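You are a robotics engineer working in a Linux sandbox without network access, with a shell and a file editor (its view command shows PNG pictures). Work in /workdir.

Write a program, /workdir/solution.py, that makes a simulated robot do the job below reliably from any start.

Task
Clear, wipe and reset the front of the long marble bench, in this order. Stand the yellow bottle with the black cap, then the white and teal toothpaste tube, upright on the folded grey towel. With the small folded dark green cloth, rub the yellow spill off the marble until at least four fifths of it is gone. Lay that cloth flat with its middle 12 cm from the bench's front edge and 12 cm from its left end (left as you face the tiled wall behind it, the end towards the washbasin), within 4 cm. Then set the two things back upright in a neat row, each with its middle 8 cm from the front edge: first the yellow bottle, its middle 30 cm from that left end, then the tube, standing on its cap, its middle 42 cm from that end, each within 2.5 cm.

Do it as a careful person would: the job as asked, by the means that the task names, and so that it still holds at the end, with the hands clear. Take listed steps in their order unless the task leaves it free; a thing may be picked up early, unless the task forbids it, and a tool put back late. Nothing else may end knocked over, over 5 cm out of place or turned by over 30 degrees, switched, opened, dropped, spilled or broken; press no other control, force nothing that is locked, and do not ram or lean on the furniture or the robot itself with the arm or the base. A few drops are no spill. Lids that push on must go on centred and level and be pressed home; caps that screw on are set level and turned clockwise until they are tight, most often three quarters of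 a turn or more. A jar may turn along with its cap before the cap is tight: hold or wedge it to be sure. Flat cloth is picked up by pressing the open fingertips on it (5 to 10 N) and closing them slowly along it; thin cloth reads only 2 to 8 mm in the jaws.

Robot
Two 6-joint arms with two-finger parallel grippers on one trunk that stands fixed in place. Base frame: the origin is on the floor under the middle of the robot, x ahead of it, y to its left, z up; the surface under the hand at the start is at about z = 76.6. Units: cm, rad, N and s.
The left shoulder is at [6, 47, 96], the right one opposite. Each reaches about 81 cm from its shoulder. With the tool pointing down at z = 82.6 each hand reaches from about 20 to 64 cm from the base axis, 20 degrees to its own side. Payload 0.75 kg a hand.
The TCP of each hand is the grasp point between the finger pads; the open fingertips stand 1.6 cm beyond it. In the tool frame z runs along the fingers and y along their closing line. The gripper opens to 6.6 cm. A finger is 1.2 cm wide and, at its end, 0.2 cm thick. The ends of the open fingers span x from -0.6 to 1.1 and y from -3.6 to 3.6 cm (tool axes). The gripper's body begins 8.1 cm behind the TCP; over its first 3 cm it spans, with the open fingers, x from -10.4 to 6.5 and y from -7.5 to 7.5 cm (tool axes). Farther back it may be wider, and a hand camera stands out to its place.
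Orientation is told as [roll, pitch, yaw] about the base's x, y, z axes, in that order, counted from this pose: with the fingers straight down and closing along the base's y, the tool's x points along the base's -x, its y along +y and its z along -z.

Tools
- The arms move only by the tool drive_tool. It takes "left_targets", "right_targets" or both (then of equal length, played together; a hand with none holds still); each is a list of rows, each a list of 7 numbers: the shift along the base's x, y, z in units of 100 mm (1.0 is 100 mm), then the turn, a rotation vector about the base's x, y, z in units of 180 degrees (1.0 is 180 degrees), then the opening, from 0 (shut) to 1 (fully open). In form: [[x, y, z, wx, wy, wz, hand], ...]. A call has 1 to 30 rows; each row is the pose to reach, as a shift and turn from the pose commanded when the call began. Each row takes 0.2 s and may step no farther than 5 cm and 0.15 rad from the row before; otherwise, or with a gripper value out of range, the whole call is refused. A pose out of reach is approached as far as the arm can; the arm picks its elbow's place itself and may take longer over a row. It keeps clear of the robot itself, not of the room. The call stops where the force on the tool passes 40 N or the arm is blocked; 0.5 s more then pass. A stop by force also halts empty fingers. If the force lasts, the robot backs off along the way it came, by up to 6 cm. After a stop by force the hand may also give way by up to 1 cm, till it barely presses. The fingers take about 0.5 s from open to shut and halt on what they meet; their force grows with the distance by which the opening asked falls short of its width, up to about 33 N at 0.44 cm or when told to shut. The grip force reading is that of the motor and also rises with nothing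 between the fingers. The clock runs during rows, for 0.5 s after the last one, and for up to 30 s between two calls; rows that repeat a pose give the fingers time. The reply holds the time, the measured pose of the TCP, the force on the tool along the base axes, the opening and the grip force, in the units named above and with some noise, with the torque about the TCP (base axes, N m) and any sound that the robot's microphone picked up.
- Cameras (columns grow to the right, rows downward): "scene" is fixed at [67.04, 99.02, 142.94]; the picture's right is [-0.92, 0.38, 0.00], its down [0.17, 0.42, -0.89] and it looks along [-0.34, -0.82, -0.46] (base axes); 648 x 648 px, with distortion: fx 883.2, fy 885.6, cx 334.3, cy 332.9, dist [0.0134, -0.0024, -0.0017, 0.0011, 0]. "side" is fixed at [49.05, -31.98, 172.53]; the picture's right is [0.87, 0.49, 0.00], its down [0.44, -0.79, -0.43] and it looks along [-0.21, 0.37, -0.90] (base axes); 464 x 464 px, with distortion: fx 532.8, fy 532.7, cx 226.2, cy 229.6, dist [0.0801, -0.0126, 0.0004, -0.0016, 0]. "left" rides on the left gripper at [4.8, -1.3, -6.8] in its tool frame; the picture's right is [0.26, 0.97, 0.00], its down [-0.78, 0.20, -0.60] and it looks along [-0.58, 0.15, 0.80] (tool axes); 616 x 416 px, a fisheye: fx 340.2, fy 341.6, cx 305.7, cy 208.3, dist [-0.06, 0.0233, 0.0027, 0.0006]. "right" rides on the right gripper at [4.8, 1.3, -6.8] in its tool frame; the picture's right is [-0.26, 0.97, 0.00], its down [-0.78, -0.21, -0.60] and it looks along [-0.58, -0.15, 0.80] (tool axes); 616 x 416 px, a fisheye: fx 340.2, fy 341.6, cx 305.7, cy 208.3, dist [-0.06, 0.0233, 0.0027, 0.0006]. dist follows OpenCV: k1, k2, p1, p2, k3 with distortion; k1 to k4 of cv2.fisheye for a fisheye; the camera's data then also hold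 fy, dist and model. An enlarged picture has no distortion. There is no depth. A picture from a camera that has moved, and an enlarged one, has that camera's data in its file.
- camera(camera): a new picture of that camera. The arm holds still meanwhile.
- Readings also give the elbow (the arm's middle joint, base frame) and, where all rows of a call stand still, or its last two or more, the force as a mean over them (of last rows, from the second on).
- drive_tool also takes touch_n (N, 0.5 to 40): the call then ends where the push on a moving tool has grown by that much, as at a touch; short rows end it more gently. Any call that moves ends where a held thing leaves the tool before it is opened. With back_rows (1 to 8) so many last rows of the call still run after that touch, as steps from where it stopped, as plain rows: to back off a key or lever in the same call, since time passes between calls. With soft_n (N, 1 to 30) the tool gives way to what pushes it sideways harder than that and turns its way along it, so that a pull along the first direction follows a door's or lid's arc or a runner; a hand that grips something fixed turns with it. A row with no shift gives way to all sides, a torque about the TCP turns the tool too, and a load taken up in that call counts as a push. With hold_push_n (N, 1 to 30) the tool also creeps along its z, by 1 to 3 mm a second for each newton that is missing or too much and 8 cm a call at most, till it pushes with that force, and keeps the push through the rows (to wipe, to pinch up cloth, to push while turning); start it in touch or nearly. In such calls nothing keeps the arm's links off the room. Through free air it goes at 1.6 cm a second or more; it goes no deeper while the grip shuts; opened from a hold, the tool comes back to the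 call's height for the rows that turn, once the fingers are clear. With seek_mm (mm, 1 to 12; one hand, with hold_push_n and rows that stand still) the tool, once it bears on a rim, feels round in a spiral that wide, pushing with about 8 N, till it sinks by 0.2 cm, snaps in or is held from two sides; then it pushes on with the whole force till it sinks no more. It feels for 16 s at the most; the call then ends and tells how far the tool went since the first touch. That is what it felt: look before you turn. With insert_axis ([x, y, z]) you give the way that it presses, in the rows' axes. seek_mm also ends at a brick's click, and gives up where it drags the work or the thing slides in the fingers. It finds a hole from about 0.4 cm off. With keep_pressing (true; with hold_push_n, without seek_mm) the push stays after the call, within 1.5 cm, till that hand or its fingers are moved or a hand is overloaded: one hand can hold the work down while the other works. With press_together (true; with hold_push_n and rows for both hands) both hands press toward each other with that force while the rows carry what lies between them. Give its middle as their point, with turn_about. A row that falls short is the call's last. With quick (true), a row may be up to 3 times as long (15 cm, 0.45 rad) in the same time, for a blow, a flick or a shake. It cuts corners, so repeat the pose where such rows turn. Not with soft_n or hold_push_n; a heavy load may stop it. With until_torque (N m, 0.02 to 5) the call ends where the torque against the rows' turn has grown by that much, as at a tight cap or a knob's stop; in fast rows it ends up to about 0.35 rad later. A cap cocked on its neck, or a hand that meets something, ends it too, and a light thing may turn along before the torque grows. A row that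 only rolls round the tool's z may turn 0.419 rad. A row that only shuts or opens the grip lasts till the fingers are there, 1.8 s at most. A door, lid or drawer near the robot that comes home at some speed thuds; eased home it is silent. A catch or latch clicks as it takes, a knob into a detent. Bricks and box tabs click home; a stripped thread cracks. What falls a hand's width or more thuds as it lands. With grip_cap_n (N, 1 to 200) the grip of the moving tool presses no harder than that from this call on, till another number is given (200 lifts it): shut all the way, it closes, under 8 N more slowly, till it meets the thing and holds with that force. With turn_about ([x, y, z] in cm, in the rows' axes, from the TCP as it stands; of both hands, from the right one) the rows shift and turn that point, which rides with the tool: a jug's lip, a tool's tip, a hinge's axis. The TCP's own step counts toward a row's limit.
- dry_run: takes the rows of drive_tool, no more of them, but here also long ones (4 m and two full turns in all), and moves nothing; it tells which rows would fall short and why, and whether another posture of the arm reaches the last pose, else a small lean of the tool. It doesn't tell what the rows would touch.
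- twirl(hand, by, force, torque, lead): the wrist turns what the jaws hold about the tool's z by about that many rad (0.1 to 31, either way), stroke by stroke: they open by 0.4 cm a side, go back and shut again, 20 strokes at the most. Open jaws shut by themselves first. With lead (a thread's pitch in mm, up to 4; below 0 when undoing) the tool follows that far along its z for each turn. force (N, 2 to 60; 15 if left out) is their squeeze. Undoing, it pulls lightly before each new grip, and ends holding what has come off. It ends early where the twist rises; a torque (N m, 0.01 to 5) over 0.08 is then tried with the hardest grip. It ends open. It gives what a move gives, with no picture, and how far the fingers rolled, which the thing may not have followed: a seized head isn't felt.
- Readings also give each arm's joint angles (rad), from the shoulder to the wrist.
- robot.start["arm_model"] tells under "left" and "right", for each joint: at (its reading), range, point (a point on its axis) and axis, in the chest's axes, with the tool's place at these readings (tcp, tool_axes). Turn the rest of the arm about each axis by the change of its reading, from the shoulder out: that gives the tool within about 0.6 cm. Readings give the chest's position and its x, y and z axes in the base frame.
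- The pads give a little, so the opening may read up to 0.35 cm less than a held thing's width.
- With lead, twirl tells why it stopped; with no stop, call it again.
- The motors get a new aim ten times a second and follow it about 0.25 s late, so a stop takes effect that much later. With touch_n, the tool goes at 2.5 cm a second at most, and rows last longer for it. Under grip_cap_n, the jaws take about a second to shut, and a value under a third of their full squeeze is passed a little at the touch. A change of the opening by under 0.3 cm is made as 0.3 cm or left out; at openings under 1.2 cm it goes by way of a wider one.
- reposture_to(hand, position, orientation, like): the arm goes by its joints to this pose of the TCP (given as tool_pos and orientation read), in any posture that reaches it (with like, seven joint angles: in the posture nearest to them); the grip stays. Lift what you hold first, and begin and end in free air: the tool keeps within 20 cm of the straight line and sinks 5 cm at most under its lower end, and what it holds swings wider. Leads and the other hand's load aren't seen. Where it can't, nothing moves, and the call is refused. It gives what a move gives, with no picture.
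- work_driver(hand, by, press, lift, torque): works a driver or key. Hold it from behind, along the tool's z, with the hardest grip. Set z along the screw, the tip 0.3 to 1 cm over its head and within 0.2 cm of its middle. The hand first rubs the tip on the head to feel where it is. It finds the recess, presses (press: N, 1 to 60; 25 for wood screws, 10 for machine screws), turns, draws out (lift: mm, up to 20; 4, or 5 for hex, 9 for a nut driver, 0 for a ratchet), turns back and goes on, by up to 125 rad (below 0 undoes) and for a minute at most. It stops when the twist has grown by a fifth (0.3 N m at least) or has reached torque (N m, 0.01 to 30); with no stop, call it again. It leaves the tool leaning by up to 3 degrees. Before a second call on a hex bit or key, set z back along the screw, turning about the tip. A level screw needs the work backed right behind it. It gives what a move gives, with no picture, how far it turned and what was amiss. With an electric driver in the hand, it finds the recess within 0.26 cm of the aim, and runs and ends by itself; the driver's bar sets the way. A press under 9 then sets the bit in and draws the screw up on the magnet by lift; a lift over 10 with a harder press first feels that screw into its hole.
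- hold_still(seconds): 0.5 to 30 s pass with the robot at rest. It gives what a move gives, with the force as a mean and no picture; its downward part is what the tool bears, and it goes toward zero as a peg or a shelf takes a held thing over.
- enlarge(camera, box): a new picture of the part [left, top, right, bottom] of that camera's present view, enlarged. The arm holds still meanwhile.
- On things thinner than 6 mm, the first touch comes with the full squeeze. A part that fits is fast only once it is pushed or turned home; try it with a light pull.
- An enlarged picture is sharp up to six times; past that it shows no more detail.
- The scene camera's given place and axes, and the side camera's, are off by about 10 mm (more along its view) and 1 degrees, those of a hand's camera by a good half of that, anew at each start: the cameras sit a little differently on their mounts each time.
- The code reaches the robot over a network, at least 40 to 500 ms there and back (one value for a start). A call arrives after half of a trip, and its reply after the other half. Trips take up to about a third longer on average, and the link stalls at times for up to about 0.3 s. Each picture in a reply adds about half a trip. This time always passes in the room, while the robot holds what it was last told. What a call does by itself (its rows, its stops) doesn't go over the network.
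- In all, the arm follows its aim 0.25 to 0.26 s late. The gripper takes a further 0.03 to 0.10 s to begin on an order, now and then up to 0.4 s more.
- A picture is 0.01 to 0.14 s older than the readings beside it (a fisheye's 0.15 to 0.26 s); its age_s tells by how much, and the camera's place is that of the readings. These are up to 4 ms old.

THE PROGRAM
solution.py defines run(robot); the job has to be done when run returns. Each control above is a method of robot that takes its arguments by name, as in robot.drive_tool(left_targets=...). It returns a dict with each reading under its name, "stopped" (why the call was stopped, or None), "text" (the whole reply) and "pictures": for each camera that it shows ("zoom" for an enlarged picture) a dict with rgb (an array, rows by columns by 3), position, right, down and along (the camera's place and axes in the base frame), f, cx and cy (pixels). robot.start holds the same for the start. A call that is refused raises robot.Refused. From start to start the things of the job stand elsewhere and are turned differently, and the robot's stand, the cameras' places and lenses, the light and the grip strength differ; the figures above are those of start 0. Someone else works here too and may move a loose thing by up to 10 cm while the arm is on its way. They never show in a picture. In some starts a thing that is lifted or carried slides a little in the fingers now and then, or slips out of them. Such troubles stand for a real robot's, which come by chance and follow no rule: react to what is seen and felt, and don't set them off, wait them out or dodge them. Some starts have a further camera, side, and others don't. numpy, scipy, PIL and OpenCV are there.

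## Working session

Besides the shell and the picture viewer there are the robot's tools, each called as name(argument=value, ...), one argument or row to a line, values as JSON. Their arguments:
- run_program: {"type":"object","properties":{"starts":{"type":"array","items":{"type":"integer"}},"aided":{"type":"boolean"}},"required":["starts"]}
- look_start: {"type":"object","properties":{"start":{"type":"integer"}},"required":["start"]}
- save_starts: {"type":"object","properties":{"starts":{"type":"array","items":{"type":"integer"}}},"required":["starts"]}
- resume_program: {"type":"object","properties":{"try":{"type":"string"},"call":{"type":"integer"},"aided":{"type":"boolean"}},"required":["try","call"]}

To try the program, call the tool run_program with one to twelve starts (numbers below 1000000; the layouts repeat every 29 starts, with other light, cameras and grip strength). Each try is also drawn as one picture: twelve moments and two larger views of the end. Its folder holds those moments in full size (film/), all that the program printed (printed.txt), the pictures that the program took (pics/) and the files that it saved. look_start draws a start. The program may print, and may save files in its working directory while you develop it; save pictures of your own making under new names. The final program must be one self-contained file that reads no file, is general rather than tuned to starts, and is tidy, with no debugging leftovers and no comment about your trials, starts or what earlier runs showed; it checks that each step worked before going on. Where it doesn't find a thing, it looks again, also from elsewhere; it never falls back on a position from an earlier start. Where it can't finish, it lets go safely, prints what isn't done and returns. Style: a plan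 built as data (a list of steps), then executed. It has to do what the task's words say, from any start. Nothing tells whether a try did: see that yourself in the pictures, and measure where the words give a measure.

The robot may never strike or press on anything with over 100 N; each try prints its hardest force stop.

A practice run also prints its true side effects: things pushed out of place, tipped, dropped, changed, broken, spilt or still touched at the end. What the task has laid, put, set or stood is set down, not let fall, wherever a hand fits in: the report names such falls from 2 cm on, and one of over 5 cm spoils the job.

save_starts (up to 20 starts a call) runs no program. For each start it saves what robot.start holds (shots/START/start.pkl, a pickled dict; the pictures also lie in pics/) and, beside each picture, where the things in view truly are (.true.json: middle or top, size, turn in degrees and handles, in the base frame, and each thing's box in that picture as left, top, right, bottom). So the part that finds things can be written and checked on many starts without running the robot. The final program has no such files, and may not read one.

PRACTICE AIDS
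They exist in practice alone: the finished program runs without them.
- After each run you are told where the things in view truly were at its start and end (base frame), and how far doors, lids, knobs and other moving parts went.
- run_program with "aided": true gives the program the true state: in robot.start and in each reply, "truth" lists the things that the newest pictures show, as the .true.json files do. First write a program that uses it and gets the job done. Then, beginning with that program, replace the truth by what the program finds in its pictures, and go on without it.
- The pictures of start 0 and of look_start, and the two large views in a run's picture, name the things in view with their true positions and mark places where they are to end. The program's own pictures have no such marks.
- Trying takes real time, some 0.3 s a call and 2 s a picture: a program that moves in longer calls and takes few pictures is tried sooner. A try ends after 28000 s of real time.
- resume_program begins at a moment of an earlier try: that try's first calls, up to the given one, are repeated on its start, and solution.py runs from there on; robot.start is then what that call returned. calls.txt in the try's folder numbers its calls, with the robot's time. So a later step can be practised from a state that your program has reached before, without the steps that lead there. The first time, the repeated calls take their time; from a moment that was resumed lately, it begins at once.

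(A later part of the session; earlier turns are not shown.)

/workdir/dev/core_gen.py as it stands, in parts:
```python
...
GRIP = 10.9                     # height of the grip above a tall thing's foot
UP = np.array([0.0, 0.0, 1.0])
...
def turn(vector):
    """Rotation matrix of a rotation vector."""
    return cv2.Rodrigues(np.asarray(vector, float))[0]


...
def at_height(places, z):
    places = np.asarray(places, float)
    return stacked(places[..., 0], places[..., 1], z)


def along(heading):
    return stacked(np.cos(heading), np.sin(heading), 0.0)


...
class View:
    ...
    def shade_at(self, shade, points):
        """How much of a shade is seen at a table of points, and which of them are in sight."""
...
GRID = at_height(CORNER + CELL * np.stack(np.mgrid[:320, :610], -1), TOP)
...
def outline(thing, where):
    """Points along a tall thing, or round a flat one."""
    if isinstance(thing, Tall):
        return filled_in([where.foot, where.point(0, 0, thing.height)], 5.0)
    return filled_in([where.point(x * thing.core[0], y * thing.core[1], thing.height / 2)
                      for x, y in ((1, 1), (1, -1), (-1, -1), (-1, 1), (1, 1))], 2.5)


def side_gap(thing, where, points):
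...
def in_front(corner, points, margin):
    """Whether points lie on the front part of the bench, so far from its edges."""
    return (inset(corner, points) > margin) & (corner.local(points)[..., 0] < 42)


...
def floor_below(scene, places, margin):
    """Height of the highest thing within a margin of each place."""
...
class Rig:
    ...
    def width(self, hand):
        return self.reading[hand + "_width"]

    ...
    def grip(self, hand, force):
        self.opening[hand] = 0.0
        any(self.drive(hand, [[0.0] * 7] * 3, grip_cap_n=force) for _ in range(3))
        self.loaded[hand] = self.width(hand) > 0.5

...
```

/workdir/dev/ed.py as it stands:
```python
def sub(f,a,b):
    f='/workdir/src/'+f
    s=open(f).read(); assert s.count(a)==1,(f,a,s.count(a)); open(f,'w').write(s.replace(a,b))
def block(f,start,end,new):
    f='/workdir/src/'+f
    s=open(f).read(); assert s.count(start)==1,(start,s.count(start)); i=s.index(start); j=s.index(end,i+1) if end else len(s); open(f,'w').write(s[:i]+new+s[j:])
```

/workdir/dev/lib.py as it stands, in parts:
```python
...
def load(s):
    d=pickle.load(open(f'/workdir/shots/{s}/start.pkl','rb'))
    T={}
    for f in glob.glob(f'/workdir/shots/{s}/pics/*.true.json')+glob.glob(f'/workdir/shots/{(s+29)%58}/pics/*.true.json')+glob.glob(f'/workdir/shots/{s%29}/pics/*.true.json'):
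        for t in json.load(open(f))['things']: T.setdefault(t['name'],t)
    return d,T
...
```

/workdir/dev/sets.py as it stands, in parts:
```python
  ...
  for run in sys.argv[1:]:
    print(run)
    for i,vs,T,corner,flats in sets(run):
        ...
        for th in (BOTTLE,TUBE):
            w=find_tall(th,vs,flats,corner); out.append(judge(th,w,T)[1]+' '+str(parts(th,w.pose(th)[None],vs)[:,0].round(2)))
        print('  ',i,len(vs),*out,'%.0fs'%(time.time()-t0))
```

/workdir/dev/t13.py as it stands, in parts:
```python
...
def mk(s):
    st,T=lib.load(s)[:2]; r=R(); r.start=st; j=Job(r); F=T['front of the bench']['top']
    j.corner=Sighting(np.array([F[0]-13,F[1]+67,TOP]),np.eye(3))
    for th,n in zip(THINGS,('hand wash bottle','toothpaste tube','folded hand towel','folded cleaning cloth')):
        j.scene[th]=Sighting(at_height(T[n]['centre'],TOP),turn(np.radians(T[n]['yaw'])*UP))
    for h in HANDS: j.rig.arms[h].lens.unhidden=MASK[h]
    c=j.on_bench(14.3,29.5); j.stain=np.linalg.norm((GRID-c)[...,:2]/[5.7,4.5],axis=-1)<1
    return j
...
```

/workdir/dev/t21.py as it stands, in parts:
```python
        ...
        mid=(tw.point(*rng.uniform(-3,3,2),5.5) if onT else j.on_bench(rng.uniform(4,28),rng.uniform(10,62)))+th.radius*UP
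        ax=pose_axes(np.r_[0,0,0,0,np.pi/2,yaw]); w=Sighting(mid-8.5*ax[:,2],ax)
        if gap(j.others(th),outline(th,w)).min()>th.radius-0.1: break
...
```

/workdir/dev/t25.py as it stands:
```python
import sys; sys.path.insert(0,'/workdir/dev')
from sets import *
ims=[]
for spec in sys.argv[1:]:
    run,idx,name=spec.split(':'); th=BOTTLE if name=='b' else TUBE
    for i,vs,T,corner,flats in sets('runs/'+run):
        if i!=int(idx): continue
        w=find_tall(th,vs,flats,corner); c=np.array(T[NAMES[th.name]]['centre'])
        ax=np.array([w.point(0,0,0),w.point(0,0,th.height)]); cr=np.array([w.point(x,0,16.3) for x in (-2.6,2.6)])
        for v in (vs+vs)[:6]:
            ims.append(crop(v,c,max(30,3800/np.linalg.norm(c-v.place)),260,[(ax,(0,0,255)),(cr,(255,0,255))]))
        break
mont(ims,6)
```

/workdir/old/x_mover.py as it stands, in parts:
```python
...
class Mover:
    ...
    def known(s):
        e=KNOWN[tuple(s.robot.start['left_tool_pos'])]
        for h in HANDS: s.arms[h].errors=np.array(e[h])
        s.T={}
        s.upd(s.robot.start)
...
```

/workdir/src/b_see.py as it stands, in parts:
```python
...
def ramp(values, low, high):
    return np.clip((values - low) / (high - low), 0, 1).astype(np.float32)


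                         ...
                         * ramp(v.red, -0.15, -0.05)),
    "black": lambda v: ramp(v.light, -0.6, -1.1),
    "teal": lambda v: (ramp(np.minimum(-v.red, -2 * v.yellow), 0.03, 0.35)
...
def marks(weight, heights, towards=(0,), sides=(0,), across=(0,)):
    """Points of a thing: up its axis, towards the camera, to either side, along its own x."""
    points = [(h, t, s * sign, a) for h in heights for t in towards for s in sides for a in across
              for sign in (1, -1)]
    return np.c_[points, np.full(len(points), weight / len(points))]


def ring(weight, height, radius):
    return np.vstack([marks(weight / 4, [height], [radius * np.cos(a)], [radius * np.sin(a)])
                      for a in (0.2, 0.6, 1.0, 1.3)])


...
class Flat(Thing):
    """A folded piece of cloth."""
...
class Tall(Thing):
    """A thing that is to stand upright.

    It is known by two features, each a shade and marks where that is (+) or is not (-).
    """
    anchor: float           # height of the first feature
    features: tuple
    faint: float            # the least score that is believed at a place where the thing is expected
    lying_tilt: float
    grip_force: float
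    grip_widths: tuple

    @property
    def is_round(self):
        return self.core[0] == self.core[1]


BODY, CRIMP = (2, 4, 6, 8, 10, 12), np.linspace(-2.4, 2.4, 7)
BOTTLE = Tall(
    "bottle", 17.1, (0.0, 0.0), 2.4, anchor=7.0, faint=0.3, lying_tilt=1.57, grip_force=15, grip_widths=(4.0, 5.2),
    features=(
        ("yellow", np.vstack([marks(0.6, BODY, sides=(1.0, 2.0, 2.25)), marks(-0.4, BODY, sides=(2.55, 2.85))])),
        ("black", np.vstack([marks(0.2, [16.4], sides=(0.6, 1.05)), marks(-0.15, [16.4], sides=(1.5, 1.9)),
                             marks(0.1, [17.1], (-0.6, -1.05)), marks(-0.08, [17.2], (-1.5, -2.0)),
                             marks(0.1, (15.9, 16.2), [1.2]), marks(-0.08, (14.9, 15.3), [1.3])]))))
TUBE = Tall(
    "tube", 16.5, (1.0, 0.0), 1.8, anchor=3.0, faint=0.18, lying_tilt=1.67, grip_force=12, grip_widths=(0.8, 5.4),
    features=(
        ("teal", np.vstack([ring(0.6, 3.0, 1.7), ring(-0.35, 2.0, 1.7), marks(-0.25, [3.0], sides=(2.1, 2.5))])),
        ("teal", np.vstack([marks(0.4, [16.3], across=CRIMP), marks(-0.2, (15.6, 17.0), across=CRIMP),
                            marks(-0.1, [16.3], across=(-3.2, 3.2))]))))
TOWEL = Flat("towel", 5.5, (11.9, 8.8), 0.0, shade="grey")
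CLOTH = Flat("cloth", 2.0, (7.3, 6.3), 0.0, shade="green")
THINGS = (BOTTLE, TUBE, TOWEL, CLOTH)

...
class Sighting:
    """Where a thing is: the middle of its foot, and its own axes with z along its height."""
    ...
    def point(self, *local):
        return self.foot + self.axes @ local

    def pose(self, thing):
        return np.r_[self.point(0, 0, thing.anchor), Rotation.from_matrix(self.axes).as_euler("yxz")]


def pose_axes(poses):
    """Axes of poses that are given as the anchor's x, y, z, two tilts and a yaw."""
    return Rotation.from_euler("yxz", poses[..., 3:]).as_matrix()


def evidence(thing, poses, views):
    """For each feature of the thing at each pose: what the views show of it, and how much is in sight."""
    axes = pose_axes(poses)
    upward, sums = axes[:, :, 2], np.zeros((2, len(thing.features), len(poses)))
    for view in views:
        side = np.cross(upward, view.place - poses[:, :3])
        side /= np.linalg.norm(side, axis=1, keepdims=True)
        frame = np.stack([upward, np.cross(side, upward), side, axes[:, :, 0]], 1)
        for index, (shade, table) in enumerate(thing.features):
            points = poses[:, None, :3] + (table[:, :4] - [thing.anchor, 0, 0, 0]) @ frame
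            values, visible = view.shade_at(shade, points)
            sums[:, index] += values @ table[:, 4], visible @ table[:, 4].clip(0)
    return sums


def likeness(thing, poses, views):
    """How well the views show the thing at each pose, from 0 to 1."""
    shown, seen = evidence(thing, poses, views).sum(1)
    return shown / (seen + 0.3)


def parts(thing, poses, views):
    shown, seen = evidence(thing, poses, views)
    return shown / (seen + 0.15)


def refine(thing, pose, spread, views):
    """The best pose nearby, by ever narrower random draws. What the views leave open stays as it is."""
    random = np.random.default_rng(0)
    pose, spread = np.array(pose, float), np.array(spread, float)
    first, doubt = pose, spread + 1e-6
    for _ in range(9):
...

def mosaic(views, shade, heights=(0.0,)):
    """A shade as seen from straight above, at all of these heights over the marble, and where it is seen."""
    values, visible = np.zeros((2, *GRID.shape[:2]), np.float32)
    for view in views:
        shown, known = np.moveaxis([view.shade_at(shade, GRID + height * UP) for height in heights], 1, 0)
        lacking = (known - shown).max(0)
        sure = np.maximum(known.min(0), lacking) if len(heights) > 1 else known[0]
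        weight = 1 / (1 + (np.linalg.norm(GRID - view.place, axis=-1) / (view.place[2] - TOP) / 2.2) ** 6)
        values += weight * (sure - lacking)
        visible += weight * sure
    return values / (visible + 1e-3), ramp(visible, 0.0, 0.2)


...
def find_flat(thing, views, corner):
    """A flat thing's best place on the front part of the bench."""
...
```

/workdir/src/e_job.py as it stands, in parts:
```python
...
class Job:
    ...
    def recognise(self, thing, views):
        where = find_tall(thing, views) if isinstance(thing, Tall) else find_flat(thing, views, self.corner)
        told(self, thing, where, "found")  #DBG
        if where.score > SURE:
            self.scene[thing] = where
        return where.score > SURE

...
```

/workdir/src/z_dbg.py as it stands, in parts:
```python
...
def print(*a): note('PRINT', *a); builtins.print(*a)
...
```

View /workdir/dev/m.png

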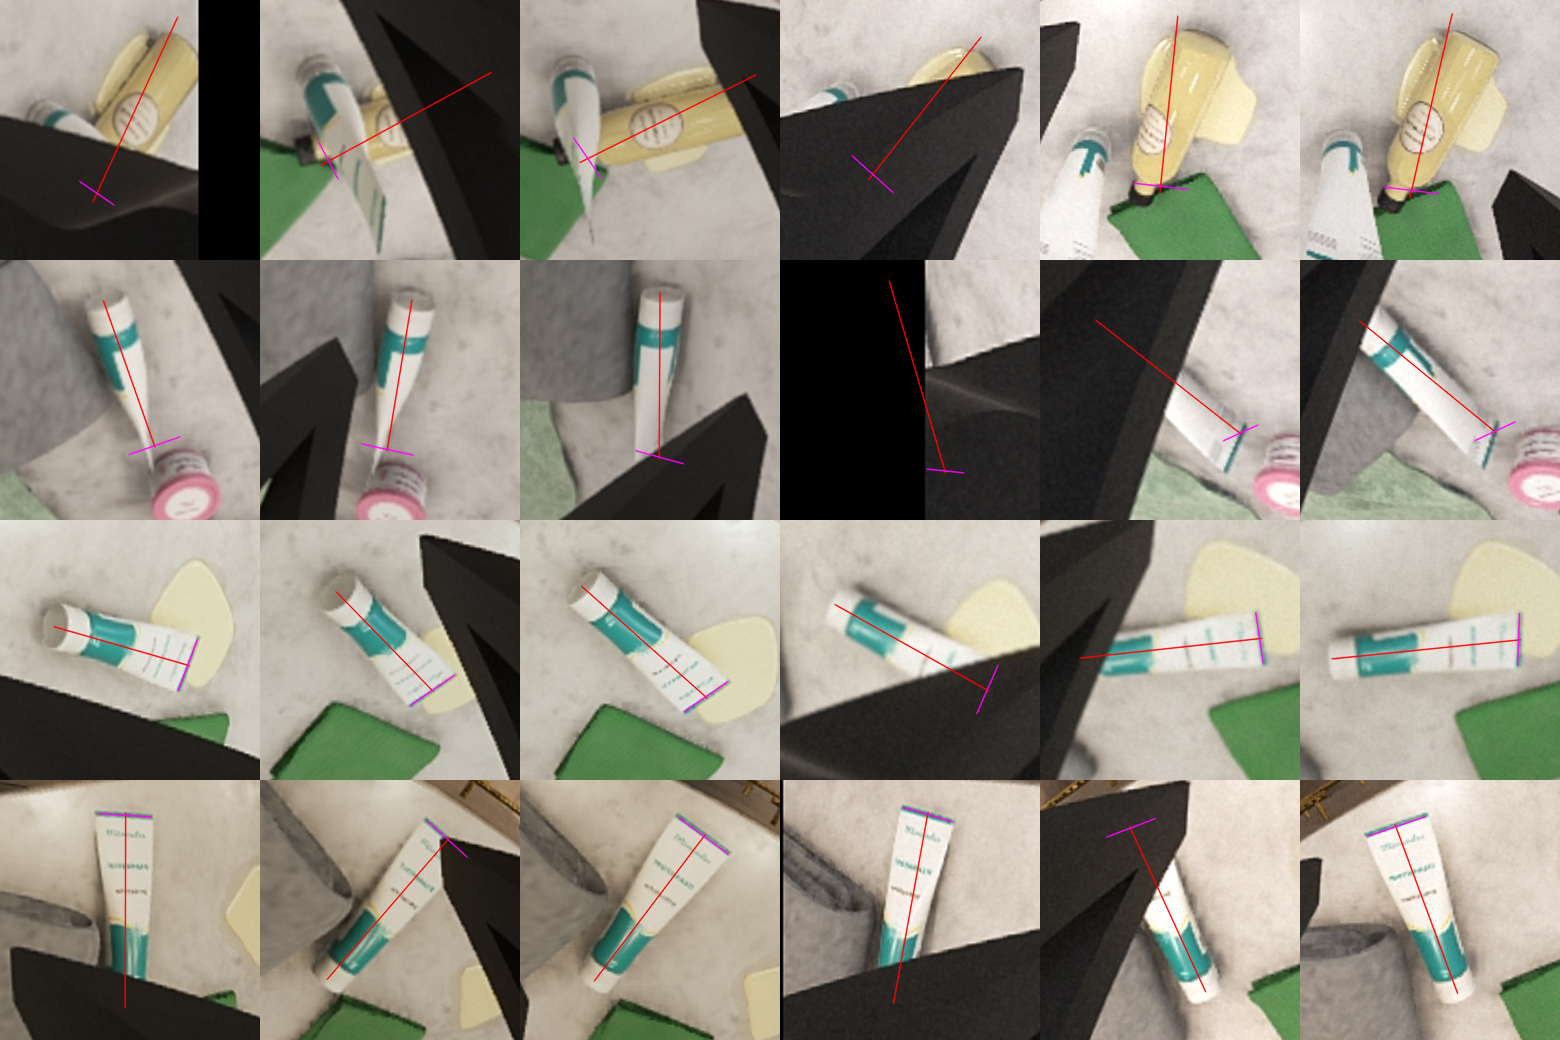

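```bash
cd /workdir && python - <<'E'
import sys; sys.path.insert(0,'/workdir/dev')
from ed import *
sub('b_see.py','''    "black": lambda v: ramp(v.light, -0.6, -1.1),''','''    "black": lambda v: ramp(v.light, -0.6, -1.1) * ramp(v.red, -0.3, -0.15),''')
block('b_see.py','    """A thing that is to stand upright.','TOWEL = Flat(','''    """A thing that is to stand upright.

    It is known by two features, each a shade and marks where that is (+) or is not (-).
    """
    anchor: float           # height of the first feature
    features: tuple
    faint: float            # the least score that is believed at a place where the thing is expected
    rests: tuple            # the ways it can lie: its tilt and its spin about its own axis
    grip_force: float
    grip_widths: tuple

    @property
    def is_round(self):
        return self.core[0] == self.core[1]


BODY, CRIMP = (2, 4, 6, 8, 10, 12), np.linspace(-2.4, 2.4, 7)
BOTTLE = Tall(
    "bottle", 17.1, (0.0, 0.0), 2.4, anchor=7.0, faint=0.3, rests=((1.57, 0.0),),
    grip_force=15, grip_widths=(4.0, 5.2), features=(
        ("yellow", np.vstack([marks(0.5, BODY, sides=(1.0, 2.0, 2.25)), marks(-0.35, BODY, sides=(2.55, 2.85)),
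                              ring(0.1, 0.8, 2.3), ring(-0.1, -0.5, 2.5)])),
        ("black", np.vstack([marks(0.2, [16.4], sides=(0.6, 1.05)), marks(-0.15, [16.4], sides=(1.5, 1.9)),
                             marks(0.1, [17.1], (-0.6, -1.05)), marks(-0.08, [17.2], (-1.5, -2.0)),
                             marks(0.1, (15.9, 16.2), [1.2]), marks(-0.08, (14.9, 15.3), [1.3])]))))
TUBE = Tall(
    "tube", 16.5, (1.0, 0.0), 1.8, anchor=3.0, faint=0.18, rests=((1.67, 0.0), (1.51, 1.57)),
    grip_force=12, grip_widths=(0.8, 5.4), features=(
        ("teal", np.vstack([ring(0.6, 3.0, 1.7), ring(-0.35, 2.0, 1.7), marks(-0.25, [3.0], sides=(2.1, 2.5))])),
        ("teal", np.vstack([marks(0.4, [16.3], across=CRIMP), marks(-0.2, (15.6, 17.0), across=CRIMP),
                            marks(-0.1, [16.3], across=(-3.2, 3.2))]))))
''')
block('b_see.py','    def pose(self, thing):','def mosaic(','''    def pose(self, thing):
        """The anchor's place and a rotation vector."""
        return np.r_[self.point(0, 0, thing.anchor), Rotation.from_matrix(self.axes).as_rotvec()]


def evidence(thing, poses, views):
    """For each feature of the thing at each pose: what the views show of it, and how much is in sight."""
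    axes = Rotation.from_rotvec(poses[:, 3:]).as_matrix()
    upward, sums = axes[:, :, 2], np.zeros((2, len(thing.features), len(poses)))
    for view in views:
        sight = view.place - poses[:, :3]
        side = np.cross(upward, sight) * np.sign((upward * sight).sum(1, keepdims=True) + 1e-9)
        side /= np.linalg.norm(side, axis=1, keepdims=True)
        frame = np.stack([upward, np.cross(side, upward), side, axes[:, :, 0]], 1)
        for index, (shade, table) in enumerate(thing.features):
            points = poses[:, None, :3] + (table[:, :4] - [thing.anchor, 0, 0, 0]) @ frame
            values, visible = view.shade_at(shade, points)
            sums[:, index] += values @ table[:, 4], visible @ table[:, 4].clip(0)
    return sums


def likeness(thing, poses, views):
    """How well the views show the thing at each pose, from 0 to 1."""
    shown, seen = evidence(thing, poses, views).sum(1)
    return shown / (seen + 0.3)


def proof(thing, where, views):
    """A stricter likeness, which is low unless both features show."""
    shown, seen = evidence(thing, where.pose(thing)[None], views)
    return np.sqrt((shown / (seen + 0.15)).clip(0).prod())


def refine(thing, pose, doubt, views):
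    """The best pose nearby, by ever narrower random draws. What the views leave open stays as it is.

    doubt tells how far the pose may be off: along the base's axes, then about the thing's own.
    """
    def varied(changes):
        turned = Rotation.from_rotvec(pose[3:]) * Rotation.from_rotvec(changes[:, 3:])
        return np.c_[pose[:3] + changes[:, :3], turned.as_rotvec()]

    random, doubt = np.random.default_rng(0), np.multiply(doubt, [1, 1, 1, 1, 1, not thing.is_round])
    mean, spread = np.zeros(6), np.ones(6)
    for _ in range(9):
        draws = mean + spread * random.standard_normal((160, 6))
        cost = 0.01 * (draws[:, doubt > 0] ** 2).sum(1) - likeness(thing, varied(draws * doubt), views)
        best = draws[np.argsort(cost)[:16]]
        mean, spread = best.mean(0), 0.35 * spread + 0.65 * best.std(0)
    found = varied(mean[None] * doubt)
    axes = turn(found[0, 3:])
    return Sighting(found[0, :3] - thing.anchor * axes[:, 2], axes, likeness(thing, found, views)[0])


DOUBT_STANDING = (0.5, 0.5, 0.0, 0.0, 0.0, 0.4)
DOUBT_LYING = (0.8, 0.8, 0.4, 0.1, 0.1, 0.2)
DOUBT_HELD = (0.35, 0.35, 0.4, 0.02, 0.02, 0.2)


def standing_poses(thing, anchors):
    yaws = np.arange(1 if thing.is_round else 8) * np.pi / 8
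    return np.array([(*anchor, 0, 0, yaw) for anchor in anchors for yaw in yaws])


def lying_poses(thing, places, flats):
    """Poses of a thing that lies at these places, any way round, with each end on what is below it."""
    ways = np.array([(*rest, yaw) for rest in thing.rests for yaw in np.arange(30) * np.pi / 15])
    places, (tilts, spins, yaws) = np.repeat(places, len(ways), 0), np.tile(ways, (len(places), 1)).T
    first, last = (floor_below(flats, places + (height - thing.anchor) * along(yaws - np.pi / 2), 0.0)
                   for height in (2.0, 14.0))
    rise = (last - first) / 12
    return np.c_[at_height(places, first + rise * (thing.anchor - 2.0) + thing.radius),
                 Rotation.from_euler("zxz", np.c_[spins, tilts - np.arcsin(rise), yaws]).as_rotvec()]


def find_tall(thing, views, flats, corner):
    """The thing's best pose on the front part of the bench, standing or else lying."""
    cells = GRID[::3, ::3][in_front(corner, GRID[::3, ::3], 0.0)]
    cells, found = at_height(cells, floor_below(flats, cells, 0.0)), []
    for lies in (False, True):
        anchors = cells + (thing.radius if lies else thing.anchor) * UP
        shown, seen = np.sum([view.shade_at(thing.features[0][0], anchors[:, None]) for view in views], 0)[..., 0]
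        anchors = anchors[np.argsort(-shown / (seen + 0.5))[:500 // len(thing.rests)]]
        poses = lying_poses(thing, anchors, flats) if lies else standing_poses(thing, anchors)
        scores = likeness(thing, poses, views)
        for _ in range(4):
            best = poses[scores.argmax()]
            scores[np.linalg.norm((poses - best) / [4, 4, 4, 0.8, 0.8, 0.8], axis=1) < 1] = -1
            where = refine(thing, best, DOUBT_LYING if lies else DOUBT_STANDING, views)
            found.append(Sighting(where.foot, where.axes, proof(thing, where, views)))
            if found[-1].score > 0.55:
                return found[-1]
    return max(found, key=lambda sighting: sighting.score)


def find_near(thing, known, views):
    """The thing's pose: where it was, or shifted by up to a hand's width."""
    shifts = np.mgrid[-11:11:0.7, -11:11:0.7].reshape(2, -1).T
    poses = known.pose(thing) + np.pad(shifts, ((0, 0), (0, 4)))
    same, moved = (refine(thing, pose, DOUBT_LYING if known.lies else DOUBT_STANDING, views)
                   for pose in (known.pose(thing), poses[likeness(thing, poses, views).argmax()]))
    return moved if moved.score > same.score + 0.05 else same


def find_held(thing, grip, yaw, views):
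    """The pose of a thing in the fingers: upright, unless it has clearly swung."""
    pitches, hangs = map(np.ravel, np.meshgrid(0.06 * np.arange(-22, 23), GRIP + np.arange(-1, 5, 0.4)))
    turned = Rotation.from_rotvec(np.outer(pitches, along(grip[3] + np.pi / 2))) * Rotation.from_rotvec(yaw * UP)
    poses = np.c_[grip[:3] + (thing.anchor - hangs)[:, None] * turned.apply(UP), turned.as_rotvec()]
    scores = likeness(thing, poses, views)
    upright, swung = (refine(thing, poses[(scores - cost * np.abs(pitches)).argmax()], DOUBT_HELD, views)
                      for cost in (100, 0.1))
    return swung if swung.score > upright.score + 0.08 else upright


''')
sub('e_job.py','''        where = find_tall(thing, views) if isinstance(thing, Tall) else find_flat(thing, views, self.corner)
''','''        if isinstance(thing, Tall):
            flats = {other: where for other, where in self.scene.items() if isinstance(other, Flat)}
            where = find_tall(thing, views, flats, self.corner)
        else:
            where = find_flat(thing, views, self.corner)
''')
sub('b_see.py','THINGS = (BOTTLE, TUBE, TOWEL, CLOTH)','THINGS = (TOWEL, CLOTH, BOTTLE, TUBE)')
E
sed -i "s/+' '+str(parts(th,w.pose(th)\[None\],vs)\[:,0\].round(2)))/)/" dev/sets.py
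sed -i "s/for th,n in zip(THINGS,/for th,n in zip((BOTTLE,TUBE,TOWEL,CLOTH),/" dev/t13.py
sed -i "s/ax=pose_axes(np.r_\[0,0,0,0,np.pi\/2,yaw\])/ax=turn(yaw*UP)@turn([np.pi\/2,0,0])/" dev/t21.py
(timeout 570 python dev/sets.py runs/014_start{15,16,17,18} > /tmp/a.txt &  timeout 570 python dev/sets.py runs/014_start{19,20} runs/013_start{4,8,13} > /tmp/b.txt; wait); cat /tmp/a.txt /tmp/b.txt
```

```text
runs/014_start15
   44 22 b e0.2,0.0 t0 s0.68 t e0.2,0.0 t0 s0.66 2s
   74 6 bL e0.4,-0.1 t1 s0.51 t e0.2,0.0 t0 s0.55 3s
   83 4 bL e0.3,-0.1 t-0 s0.52 t e0.1,0.0 t0 s0.65 1s
runs/014_start16
   44 22 b e0.3,0.0 t0 s0.74 t e0.4,0.0 t0 s0.56 1s
   74 6 bL e0.3,0.0 t-0 s0.61 t e0.4,0.0 t0 s0.60 2s
   83 4 bL e0.1,-0.1 t-1 s0.63 t e0.4,0.0 t0 s0.63 1s
runs/014_start17
   44 22 b e0.4,0.0 t0 s0.67 t e0.4,0.0 t0 s0.67 1s
   73 6 bL e0.4,0.2 t2 s0.49 t e0.4,0.0 t0 s0.51 3s
   82 4 bL e9.3,-0.2 t6 s0.23 t e1.0,0.0 t0 s0.24 2s
   172 6 bL180 e51.3,-0.3 t-180 s0.18!END t e0.4,0.0 t0 s0.46 3s
   223 6 bL e0.4,-0.1 t0 s0.59 t e0.4,0.0 t0 s0.51 3s
   232 4 bL e0.4,-0.1 t-0 s0.57 t e0.4,0.0 t0 s0.57 1s
   272 4 bL e0.4,-0.1 t1 s0.71 t e0.4,0.0 t0 s0.66 2s
   295 6 bL e0.4,-0.2 t-1 s0.71 t e0.5,0.0 t0 s0.54 3s
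   356 6 b e0.3,0.0 t0 s0.52 t e0.4,0.0 t0 s0.52 4s
   456 6 b e2.4,0.0 t0 s0.33 tL e0.4,0.5 t-4 s0.34 3s
   465 4 b e14.0,-11.4 t97 s0.28!END tL e30.7,5.9 t-86 s0.02 2s
runs/014_start18
   44 22 b e0.6,0.0 t0 s0.70 t e0.4,0.0 t0 s0.72 1s
   75 6 b e0.5,0.0 t0 s0.68 t e0.4,0.0 t0 s0.57 0s
   168 6 b e0.6,0.0 t0 s0.75 tL e0.3,0.2 t0 s0.80 1s
   177 4 b e0.5,0.0 t0 s0.74 tL e0.2,0.1 t0 s0.75 1s
   213 6 b e0.6,0.0 t0 s0.73 tL e0.2,0.2 t1 s0.85 1s
   222 4 b e0.5,0.0 t0 s0.62 tL e0.3,0.2 t1 s0.85 1s
runs/014_start19
   44 22 b e0.2,0.0 t0 s0.71 t e0.4,0.0 t0 s0.50 6s
   72 6 bL e0.3,-0.2 t1 s0.46 t e0.3,0.0 t0 s0.52 3s
   81 4 bL e0.2,-0.2 t-0 s0.60 t e0.5,0.0 t0 s0.44 2s
   215 6 b e0.5,0.0 t0 s0.53 tL e2.8,7.1 t-96 s0.00 3s
   224 4 b e12.7,-5.5 t0 s0.00!END tL e2.6,7.1 t-96 s0.00 3s
runs/014_start20
   44 22 b e0.2,0.0 t0 s0.67 t e0.2,0.0 t0 s0.67 1s
   73 6 bL e0.1,-0.1 t0 s0.43 t e0.2,0.0 t0 s0.68 3s
   82 4 bL e0.2,0.0 t1 s0.57 t e0.2,0.0 t0 s0.00 2s
   191 6 bL180 e2.5,-9.1 t-63 s0.21!END t e0.2,0.0 t0 s0.67 2s
runs/013_start4
   44 22 b e0.2,0.0 t0 s0.67 t e0.2,0.0 t0 s0.72 1s
   144 4 b e1.4,-8.5 t69 s0.37!END t e0.1,-0.1 t0 s0.41 3s
   291 6 b e0.3,0.0 t0 s0.65 t e0.3,0.0 t0 s0.42 2s
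runs/013_start8
   44 22 b e0.5,0.0 t0 s0.72 t e0.5,0.0 t0 s0.70 1s
   150 4 b e1.5,-6.2 t90 s0.26!END t e0.6,-0.1 t0 s0.00 3s
   268 6 b e0.5,0.0 t0 s0.68 t e0.5,0.0 t0 s0.29 2s
runs/013_start13
   44 22 b e0.2,0.0 t0 s0.70 t e0.1,0.0 t0 s0.53 5s
   133 6 b e0.1,0.0 t0 s0.73 t e0.1,0.0 t0 s0.51 2s
```

```bash
cd /workdir && python - <<'E'
import sys; sys.path.insert(0,'/workdir/dev')
from ed import *
block('b_see.py','def evidence(','    """The best pose nearby','''def likeness(thing, poses, views, strict=False):
    """How well the views show the thing at each pose, from 0 to 1. If strict, both features have to show."""
    axes = Rotation.from_rotvec(poses[:, 3:]).as_matrix()
    upward, (shown, seen) = axes[:, :, 2], np.zeros((2, len(thing.features), len(poses)))
    for view in views:
        sight = view.place - poses[:, :3]
        side = np.cross(upward, sight) * np.sign((upward * sight).sum(1, keepdims=True) + 1e-9)
        side /= np.linalg.norm(side, axis=1, keepdims=True)
        frame = np.stack([upward, np.cross(side, upward), side, axes[:, :, 0]], 1)
        for index, (shade, table) in enumerate(thing.features):
            points = poses[:, None, :3] + (table[:, :4] - [thing.anchor, 0, 0, 0]) @ frame
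            values, visible = view.shade_at(shade, points)
            shown[index] += values @ table[:, 4]
            seen[index] += visible @ table[:, 4].clip(0)
    overall, both = shown.sum(0) / (seen.sum(0) + 0.3), np.sqrt((shown / (seen + 0.15)).clip(0).prod(0))
    return (overall + both) / 2 if strict else overall


def refine(thing, pose, doubt, views, strict=False):
''')
sub('b_see.py','likeness(thing, varied(draws * doubt), views)','likeness(thing, varied(draws * doubt), views, strict)')
sub('b_see.py','likeness(thing, found, views)[0])','likeness(thing, found, views, strict)[0])')
block('b_see.py','        anchors = anchors[np.argsort(-shown','def find_near(','''        anchors = anchors[np.argsort(-shown / (seen + 0.5))[:600]]
        poses = lying_poses(thing, anchors, flats) if lies else standing_poses(thing, anchors)
        scores = np.concatenate([likeness(thing, some, views, True) for some in np.array_split(poses, 12)])
        for _ in range(3):
            best = poses[scores.argmax()]
            scores[np.linalg.norm((poses - best) / [3, 3, 3, 0.6, 0.6, 0.6], axis=1) < 1] = -1
            found.append(refine(thing, best, DOUBT_LYING if lies else DOUBT_STANDING, views, True))
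            if found[-1].score > 0.5:
                return found[-1]
    return max(found, key=lambda sighting: sighting.score)


''')
E
sed -i "s/print('  ',i,len(vs),\*out,'%.0fs'%(time.time()-t0))/print('  ',i,len(vs),*out,'%.0fs'%(time.time()-t0),end=' |')/; s/    print(run)/    print('\\\\n'+run)/" dev/sets.py
(timeout 570 python dev/sets.py runs/014_start{15,16,17,18} runs/012_start{0,3,5} > /tmp/a.txt &  timeout 570 python dev/sets.py runs/014_start{19,20} runs/013_start{4,8,9,10,11,12,14} > /tmp/b.txt; wait); cat /tmp/a.txt /tmp/b.txt
```

```text
runs/014_start15
   44 22 b e0.2,0.0 t0 s0.68 t e0.2,0.0 t0 s0.65 2s |   74 6 bL e0.4,-0.1 t1 s0.51 t e0.2,0.0 t0 s0.54 2s |   83 4 bL e0.4,-0.0 t0 s0.51 t e0.2,0.0 t0 s0.65 1s |
runs/014_start16
   44 22 b e0.3,0.0 t0 s0.74 t e0.4,0.0 t0 s0.58 2s |   74 6 bL e0.3,0.0 t-0 s0.61 t e0.4,0.0 t0 s0.60 2s |   83 4 bL e0.1,-0.1 t-1 s0.64 t e0.3,0.0 t0 s0.63 1s |
runs/014_start17
   44 22 b e0.4,0.0 t0 s0.67 t e0.4,0.0 t0 s0.67 2s |   73 6 bL e0.4,0.1 t2 s0.49 t e0.4,0.0 t0 s0.52 2s |   82 4 bL e7.6,-0.1 t2 s0.32 t e1.0,0.0 t0 s0.36 3s |   172 6 bL180 e39.4,-6.7 t-88 s0.19!END t e0.4,0.0 t0 s0.46 4s |   223 6 bL e0.4,-0.1 t0 s0.58 t e0.4,0.0 t0 s0.53 2s |   232 4 bL e0.4,-0.1 t-0 s0.56 t e0.4,0.0 t0 s0.58 1s |   272 4 bL e0.4,-0.1 t1 s0.71 t e0.4,0.0 t0 s0.65 2s |   295 6 bL e0.4,-0.2 t-1 s0.72 t e0.5,0.0 t0 s0.55 2s |   356 6 b e0.3,0.0 t0 s0.52 t e0.4,0.0 t0 s0.54 1s |   456 6 b e1.6,-6.0 t93 s0.29!END tL e0.5,-0.1 t2 s0.45 4s |   465 4 b e13.9,-11.4 t96 s0.30!END tL e13.3,-0.4 t1 s0.18 3s |
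runs/014_start18
   44 22 b e0.6,0.0 t0 s0.70 t e0.4,0.0 t0 s0.72 2s |   75 6 b e0.5,0.0 t0 s0.68 t e0.4,0.0 t0 s0.59 1s |   168 6 b e0.6,0.0 t0 s0.74 tL e0.3,0.2 t0 s0.81 2s |   177 4 b e0.5,0.0 t0 s0.75 tL e0.2,0.1 t0 s0.76 2s |   213 6 b e0.5,0.0 t0 s0.72 tL e0.2,0.2 t1 s0.85 2s |   222 4 b e0.5,0.0 t0 s0.64 tL e0.3,0.2 t1 s0.85 2s |
runs/012_start0
   42 20 b e0.7,0.0 t0 s0.66 t e0.8,0.0 t0 s0.56 1s |   145 4 b e3.0,-5.7 t83 s0.38!END t e0.8,-0.1 t0 s0.64 2s |
runs/012_start3
   42 20 b e0.6,0.0 t0 s0.70 t e0.7,0.0 t0 s0.59 1s |   141 4 b e0.5,0.0 t0 s0.50 t e1.1,-0.1 t0 s0.60 0s |
runs/012_start5
   42 20 b e0.2,0.0 t0 s0.69 t e0.2,0.0 t0 s0.54 2s |   141 4 b e3.5,-5.9 t90 s0.28!END t e0.3,-0.1 t0 s0.80 2s |   244 6 b e0.2,0.0 t0 s0.57 t e0.3,-0.1 t0 s0.69 1s |
runs/014_start19
   44 22 b e0.2,0.0 t0 s0.71 t e0.4,0.0 t0 s0.53 2s |   72 6 bL e0.4,-0.2 t0 s0.50 t e0.3,0.0 t0 s0.53 2s |   81 4 bL e0.2,-0.2 t-0 s0.62 t e0.5,0.0 t0 s0.45 3s |   215 6 b e0.5,0.0 t0 s0.52 tL e0.3,0.1 t2 s0.35 2s |   224 4 b e71.4,-11.4 t91 s0.19!END tL e3.5,0.4 t-3 s0.35 3s |
runs/014_start20
   44 22 b e0.2,0.0 t0 s0.66 t e0.2,0.0 t0 s0.67 2s |   73 6 bL e0.1,-0.1 t0 s0.44 t e0.2,0.0 t0 s0.68 2s |   82 4 bL e0.2,-0.1 t0 s0.58 t e4.9,-6.1 t87 s0.33 3s |   191 6 bL180 e3.1,-9.1 t-65 s0.22!END t e0.2,0.0 t0 s0.67 2s |
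runs/013_start4
   44 22 b e0.2,0.0 t0 s0.67 t e0.2,0.0 t0 s0.71 2s |   144 4 b e1.5,-8.6 t69 s0.38!END t e0.2,-0.1 t0 s0.53 2s |   291 6 b e0.3,0.0 t0 s0.64 t e0.3,0.0 t0 s0.42 3s |
runs/013_start8
   44 22 b e0.5,0.0 t0 s0.72 t e0.5,0.0 t0 s0.69 2s |   150 4 b e1.8,-8.6 t68 s0.33!END t e0.6,-0.1 t0 s0.34 3s |   268 6 b e0.5,0.0 t0 s0.66 t e0.6,0.0 t0 s0.31 2s |
runs/013_start9
   44 22 b e0.7,0.0 t0 s0.71 t e0.5,0.0 t0 s0.62 2s |   150 4 b e1.5,-8.4 t61 s0.20!END t e0.4,-0.1 t0 s0.68 2s |   269 6 b e0.6,0.0 t0 s0.73 t e0.4,0.0 t0 s0.47 3s |
runs/013_start10
   44 22 b e0.3,0.0 t0 s0.72 t e0.3,0.0 t0 s0.57 2s |   117 4 b e26.0,-5.5 t0 s0.28!END t e0.4,-0.1 t0 s0.77 2s |   233 6 b e0.3,0.0 t0 s0.57 t e0.4,0.0 t0 s0.17 3s |   242 4 b e0.2,0.0 t0 s0.55 t e0.2,0.0 t0 s0.36 2s |
runs/013_start11
   44 22 b e0.3,0.0 t0 s0.70 t e0.3,0.0 t0 s0.72 2s |   150 4 b e2.3,-9.2 t123 s0.27!END t e0.4,-0.1 t0 s0.65 2s |   270 6 b e0.2,0.0 t0 s0.69 t e0.2,0.0 t0 s0.36 3s |
runs/013_start12
   44 22 b e0.2,0.0 t0 s0.66 t e0.3,0.0 t0 s0.51 2s |   146 4 b e0.6,0.0 t0 s0.25 t e0.3,-0.1 t0 s0.31 3s |   266 6 b e0.2,0.0 t0 s0.64 t e0.2,0.0 t0 s0.34 3s |
runs/013_start14
   44 22 b e0.4,0.0 t0 s0.70 t e0.4,0.0 t0 s0.68 2s |   147 4 b e0.4,0.0 t0 s0.48 t e0.5,-0.1 t0 s0.77 2s |   266 6 b e0.4,0.0 t0 s0.70 t e0.5,0.0 t0 s0.49 3s |
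```

```bash
cd /workdir && python dev/t25.py 014_start17:456:b 013_start10:233:t 013_start8:268:t 013_start12:266:t
```

```text
(no output)
```

View /workdir/dev/m.png

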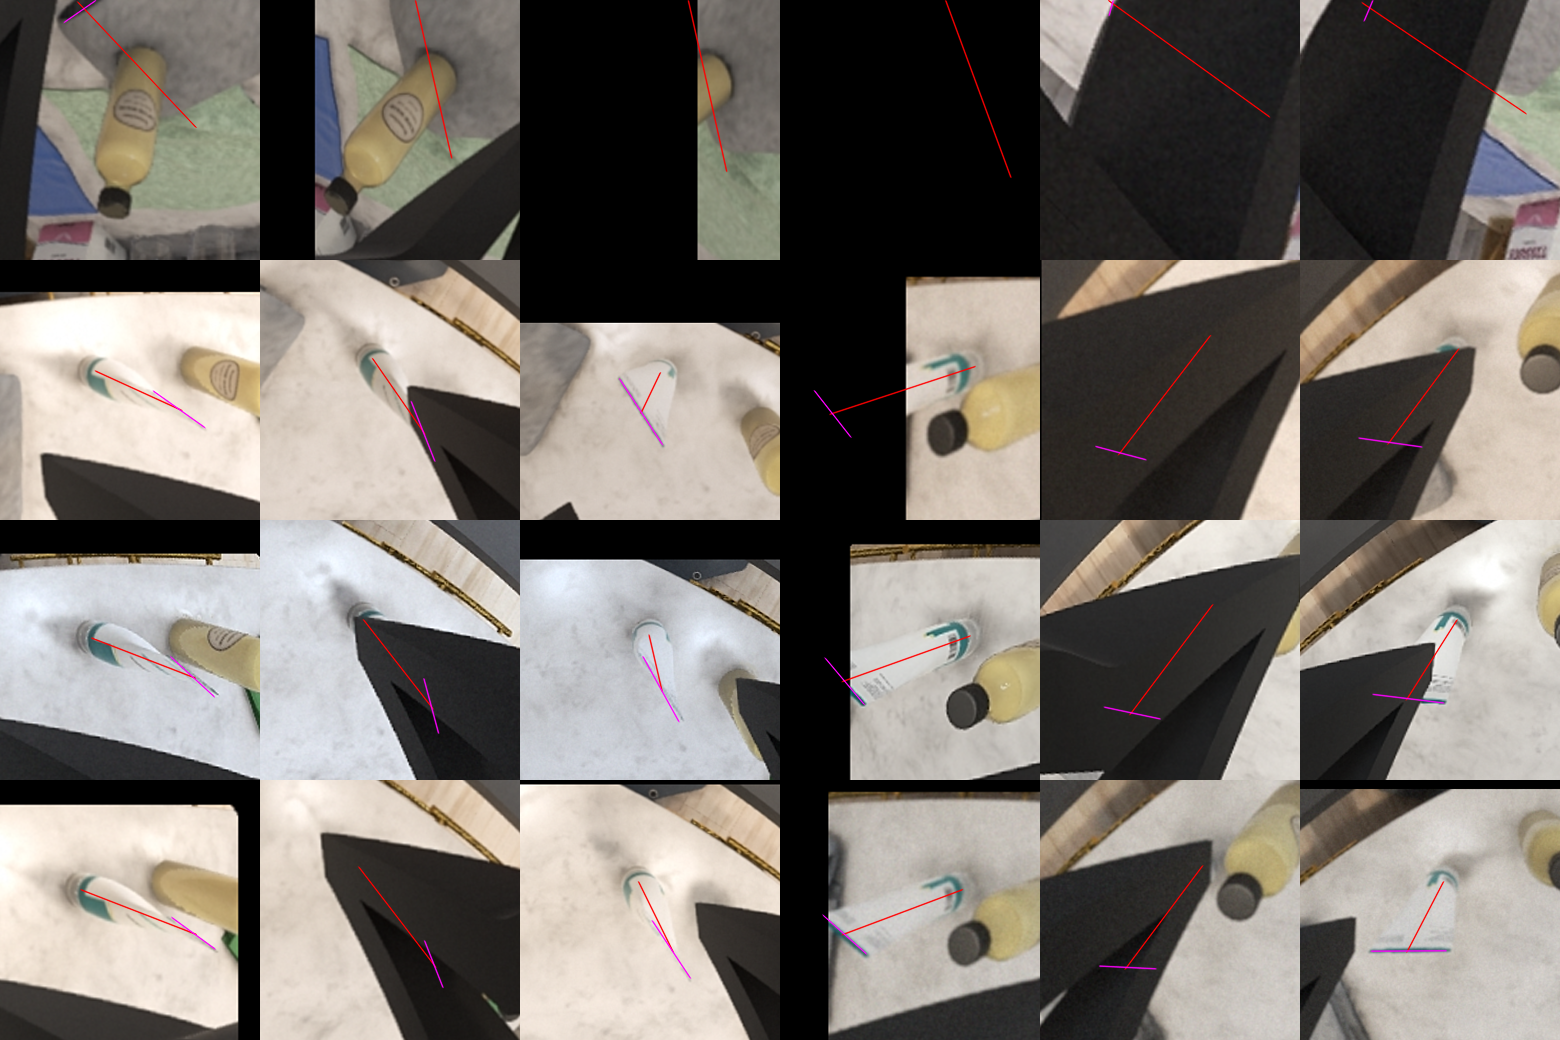

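```bash
cd /workdir && python - <<'E'
import pickle, numpy as np
np.set_printoptions(precision=3,suppress=True,linewidth=200)
log=pickle.load(open('runs/014_start17/log.pkl','rb'))
for i in range(275,284):
    n,k,o=log[i]
    if n=='drive_tool':
        r=np.array(k.get('left_targets',k.get('right_targets'))); print(i,list(k),len(r),r[0],r[-1],o['left_tool_pos'],o['left_orientation'],o['left_joint angles'],o['left_wrist_force'],o['stopped'])
    else: print(i,n)
E
tail -n 12 runs/014_start17/calls.txt | cut -c1-200; grep -n -i "refus" runs/014_start17/calls.txt | cut -c1-400
```

```text
275 ['left_targets'] 13 [ 0.028  0.007 -0.142  0.003 -0.001 -0.008  1.   ] [ 0.332  0.079 -1.71   0.034 -0.01  -0.093  1.   ] [30.39, 20.5, 104.81] [0.033, 0.408, -1.646] [0.979, 0.187, 0.0, 1.426, -0.286, 1.827, -0.707] [-4.7, 9.1, -1.7] None
276 camera
277 camera
278 ['left_targets'] 4 [ 0.023  0.013 -0.116  0.002 -0.001 -0.006  1.   ] [ 0.068  0.037 -0.349  0.006 -0.003 -0.017  1.   ] [30.39, 20.47, 104.8] [0.035, 0.408, -1.647] [0.979, 0.187, 0.0, 1.424, -0.286, 1.826, -0.707] [-4.9, 8.3, -1.6] None
279 ['left_targets'] 4 [ 0.044  0.027 -0.235  0.004 -0.001 -0.011  1.   ] [ 0.132  0.079 -0.704  0.013 -0.004 -0.033  1.   ] [30.4, 20.45, 104.8] [0.035, 0.408, -1.647] [0.979, 0.188, 0.0, 1.424, -0.286, 1.826, -0.707] [-4.2, 6.4, -0.7] None
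280 ['left_targets'] 4 [ 0.066  0.039 -0.35   0.006 -0.002 -0.016  1.   ] [ 0.199  0.117 -1.05   0.018 -0.005 -0.049  1.   ] [30.39, 20.45, 104.79] [0.035, 0.408, -1.647] [0.979, 0.188, 0.0, 1.424, -0.286, 1.826, -0.707] [-3.9, 5.4, -0.7] None
281 ['left_targets'] 4 [ 0.088  0.051 -0.467  0.008 -0.002 -0.022  1.   ] [ 0.265  0.154 -1.401  0.024 -0.006 -0.066  1.   ] [30.39, 20.44, 104.79] [0.035, 0.408, -1.647] [0.979, 0.188, 0.0, 1.424, -0.286, 1.826, -0.707] [-4.1, 4.8, -0.2] None
282 ['left_targets'] 16 [ 0.    -0.     0.    -0.    -0.001 -0.     1.   ] [-0.395  1.743  0.525 -0.128 -0.072  0.4    1.   ] [27.03, 37.6, 109.55] [0.028, -0.005, -0.384] [0.443, -0.421, 0.0, 1.868, -0.028, 1.693, 0.056] [10.2, -7.0, 7.9] None
283 ['right_targets'] 15 [0. 0. 0. 0. 0. 0. 1.] [ 0.113 -2.865  0.658 -0.026  0.051 -0.383  1.   ] [27.0, 37.63, 109.51] [0.028, -0.005, -0.384] [0.443, -0.421, 0.0, 1.869, -0.028, 1.691, 0.056] [8.5, -5.2, 6.3] None
623 1310.2 s camera
624 1315.8 s drive_tool
625 1320.6 s drive_tool
626 1320.9 s camera
627 1324.1 s drive_tool
628 1324.4 s camera
629 1329.7 s drive_tool
630 1332.5 s drive_tool
631 1332.8 s camera
632 1336.4 s drive_tool
633 1336.7 s camera
634 1340.5 s drive_tool
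```

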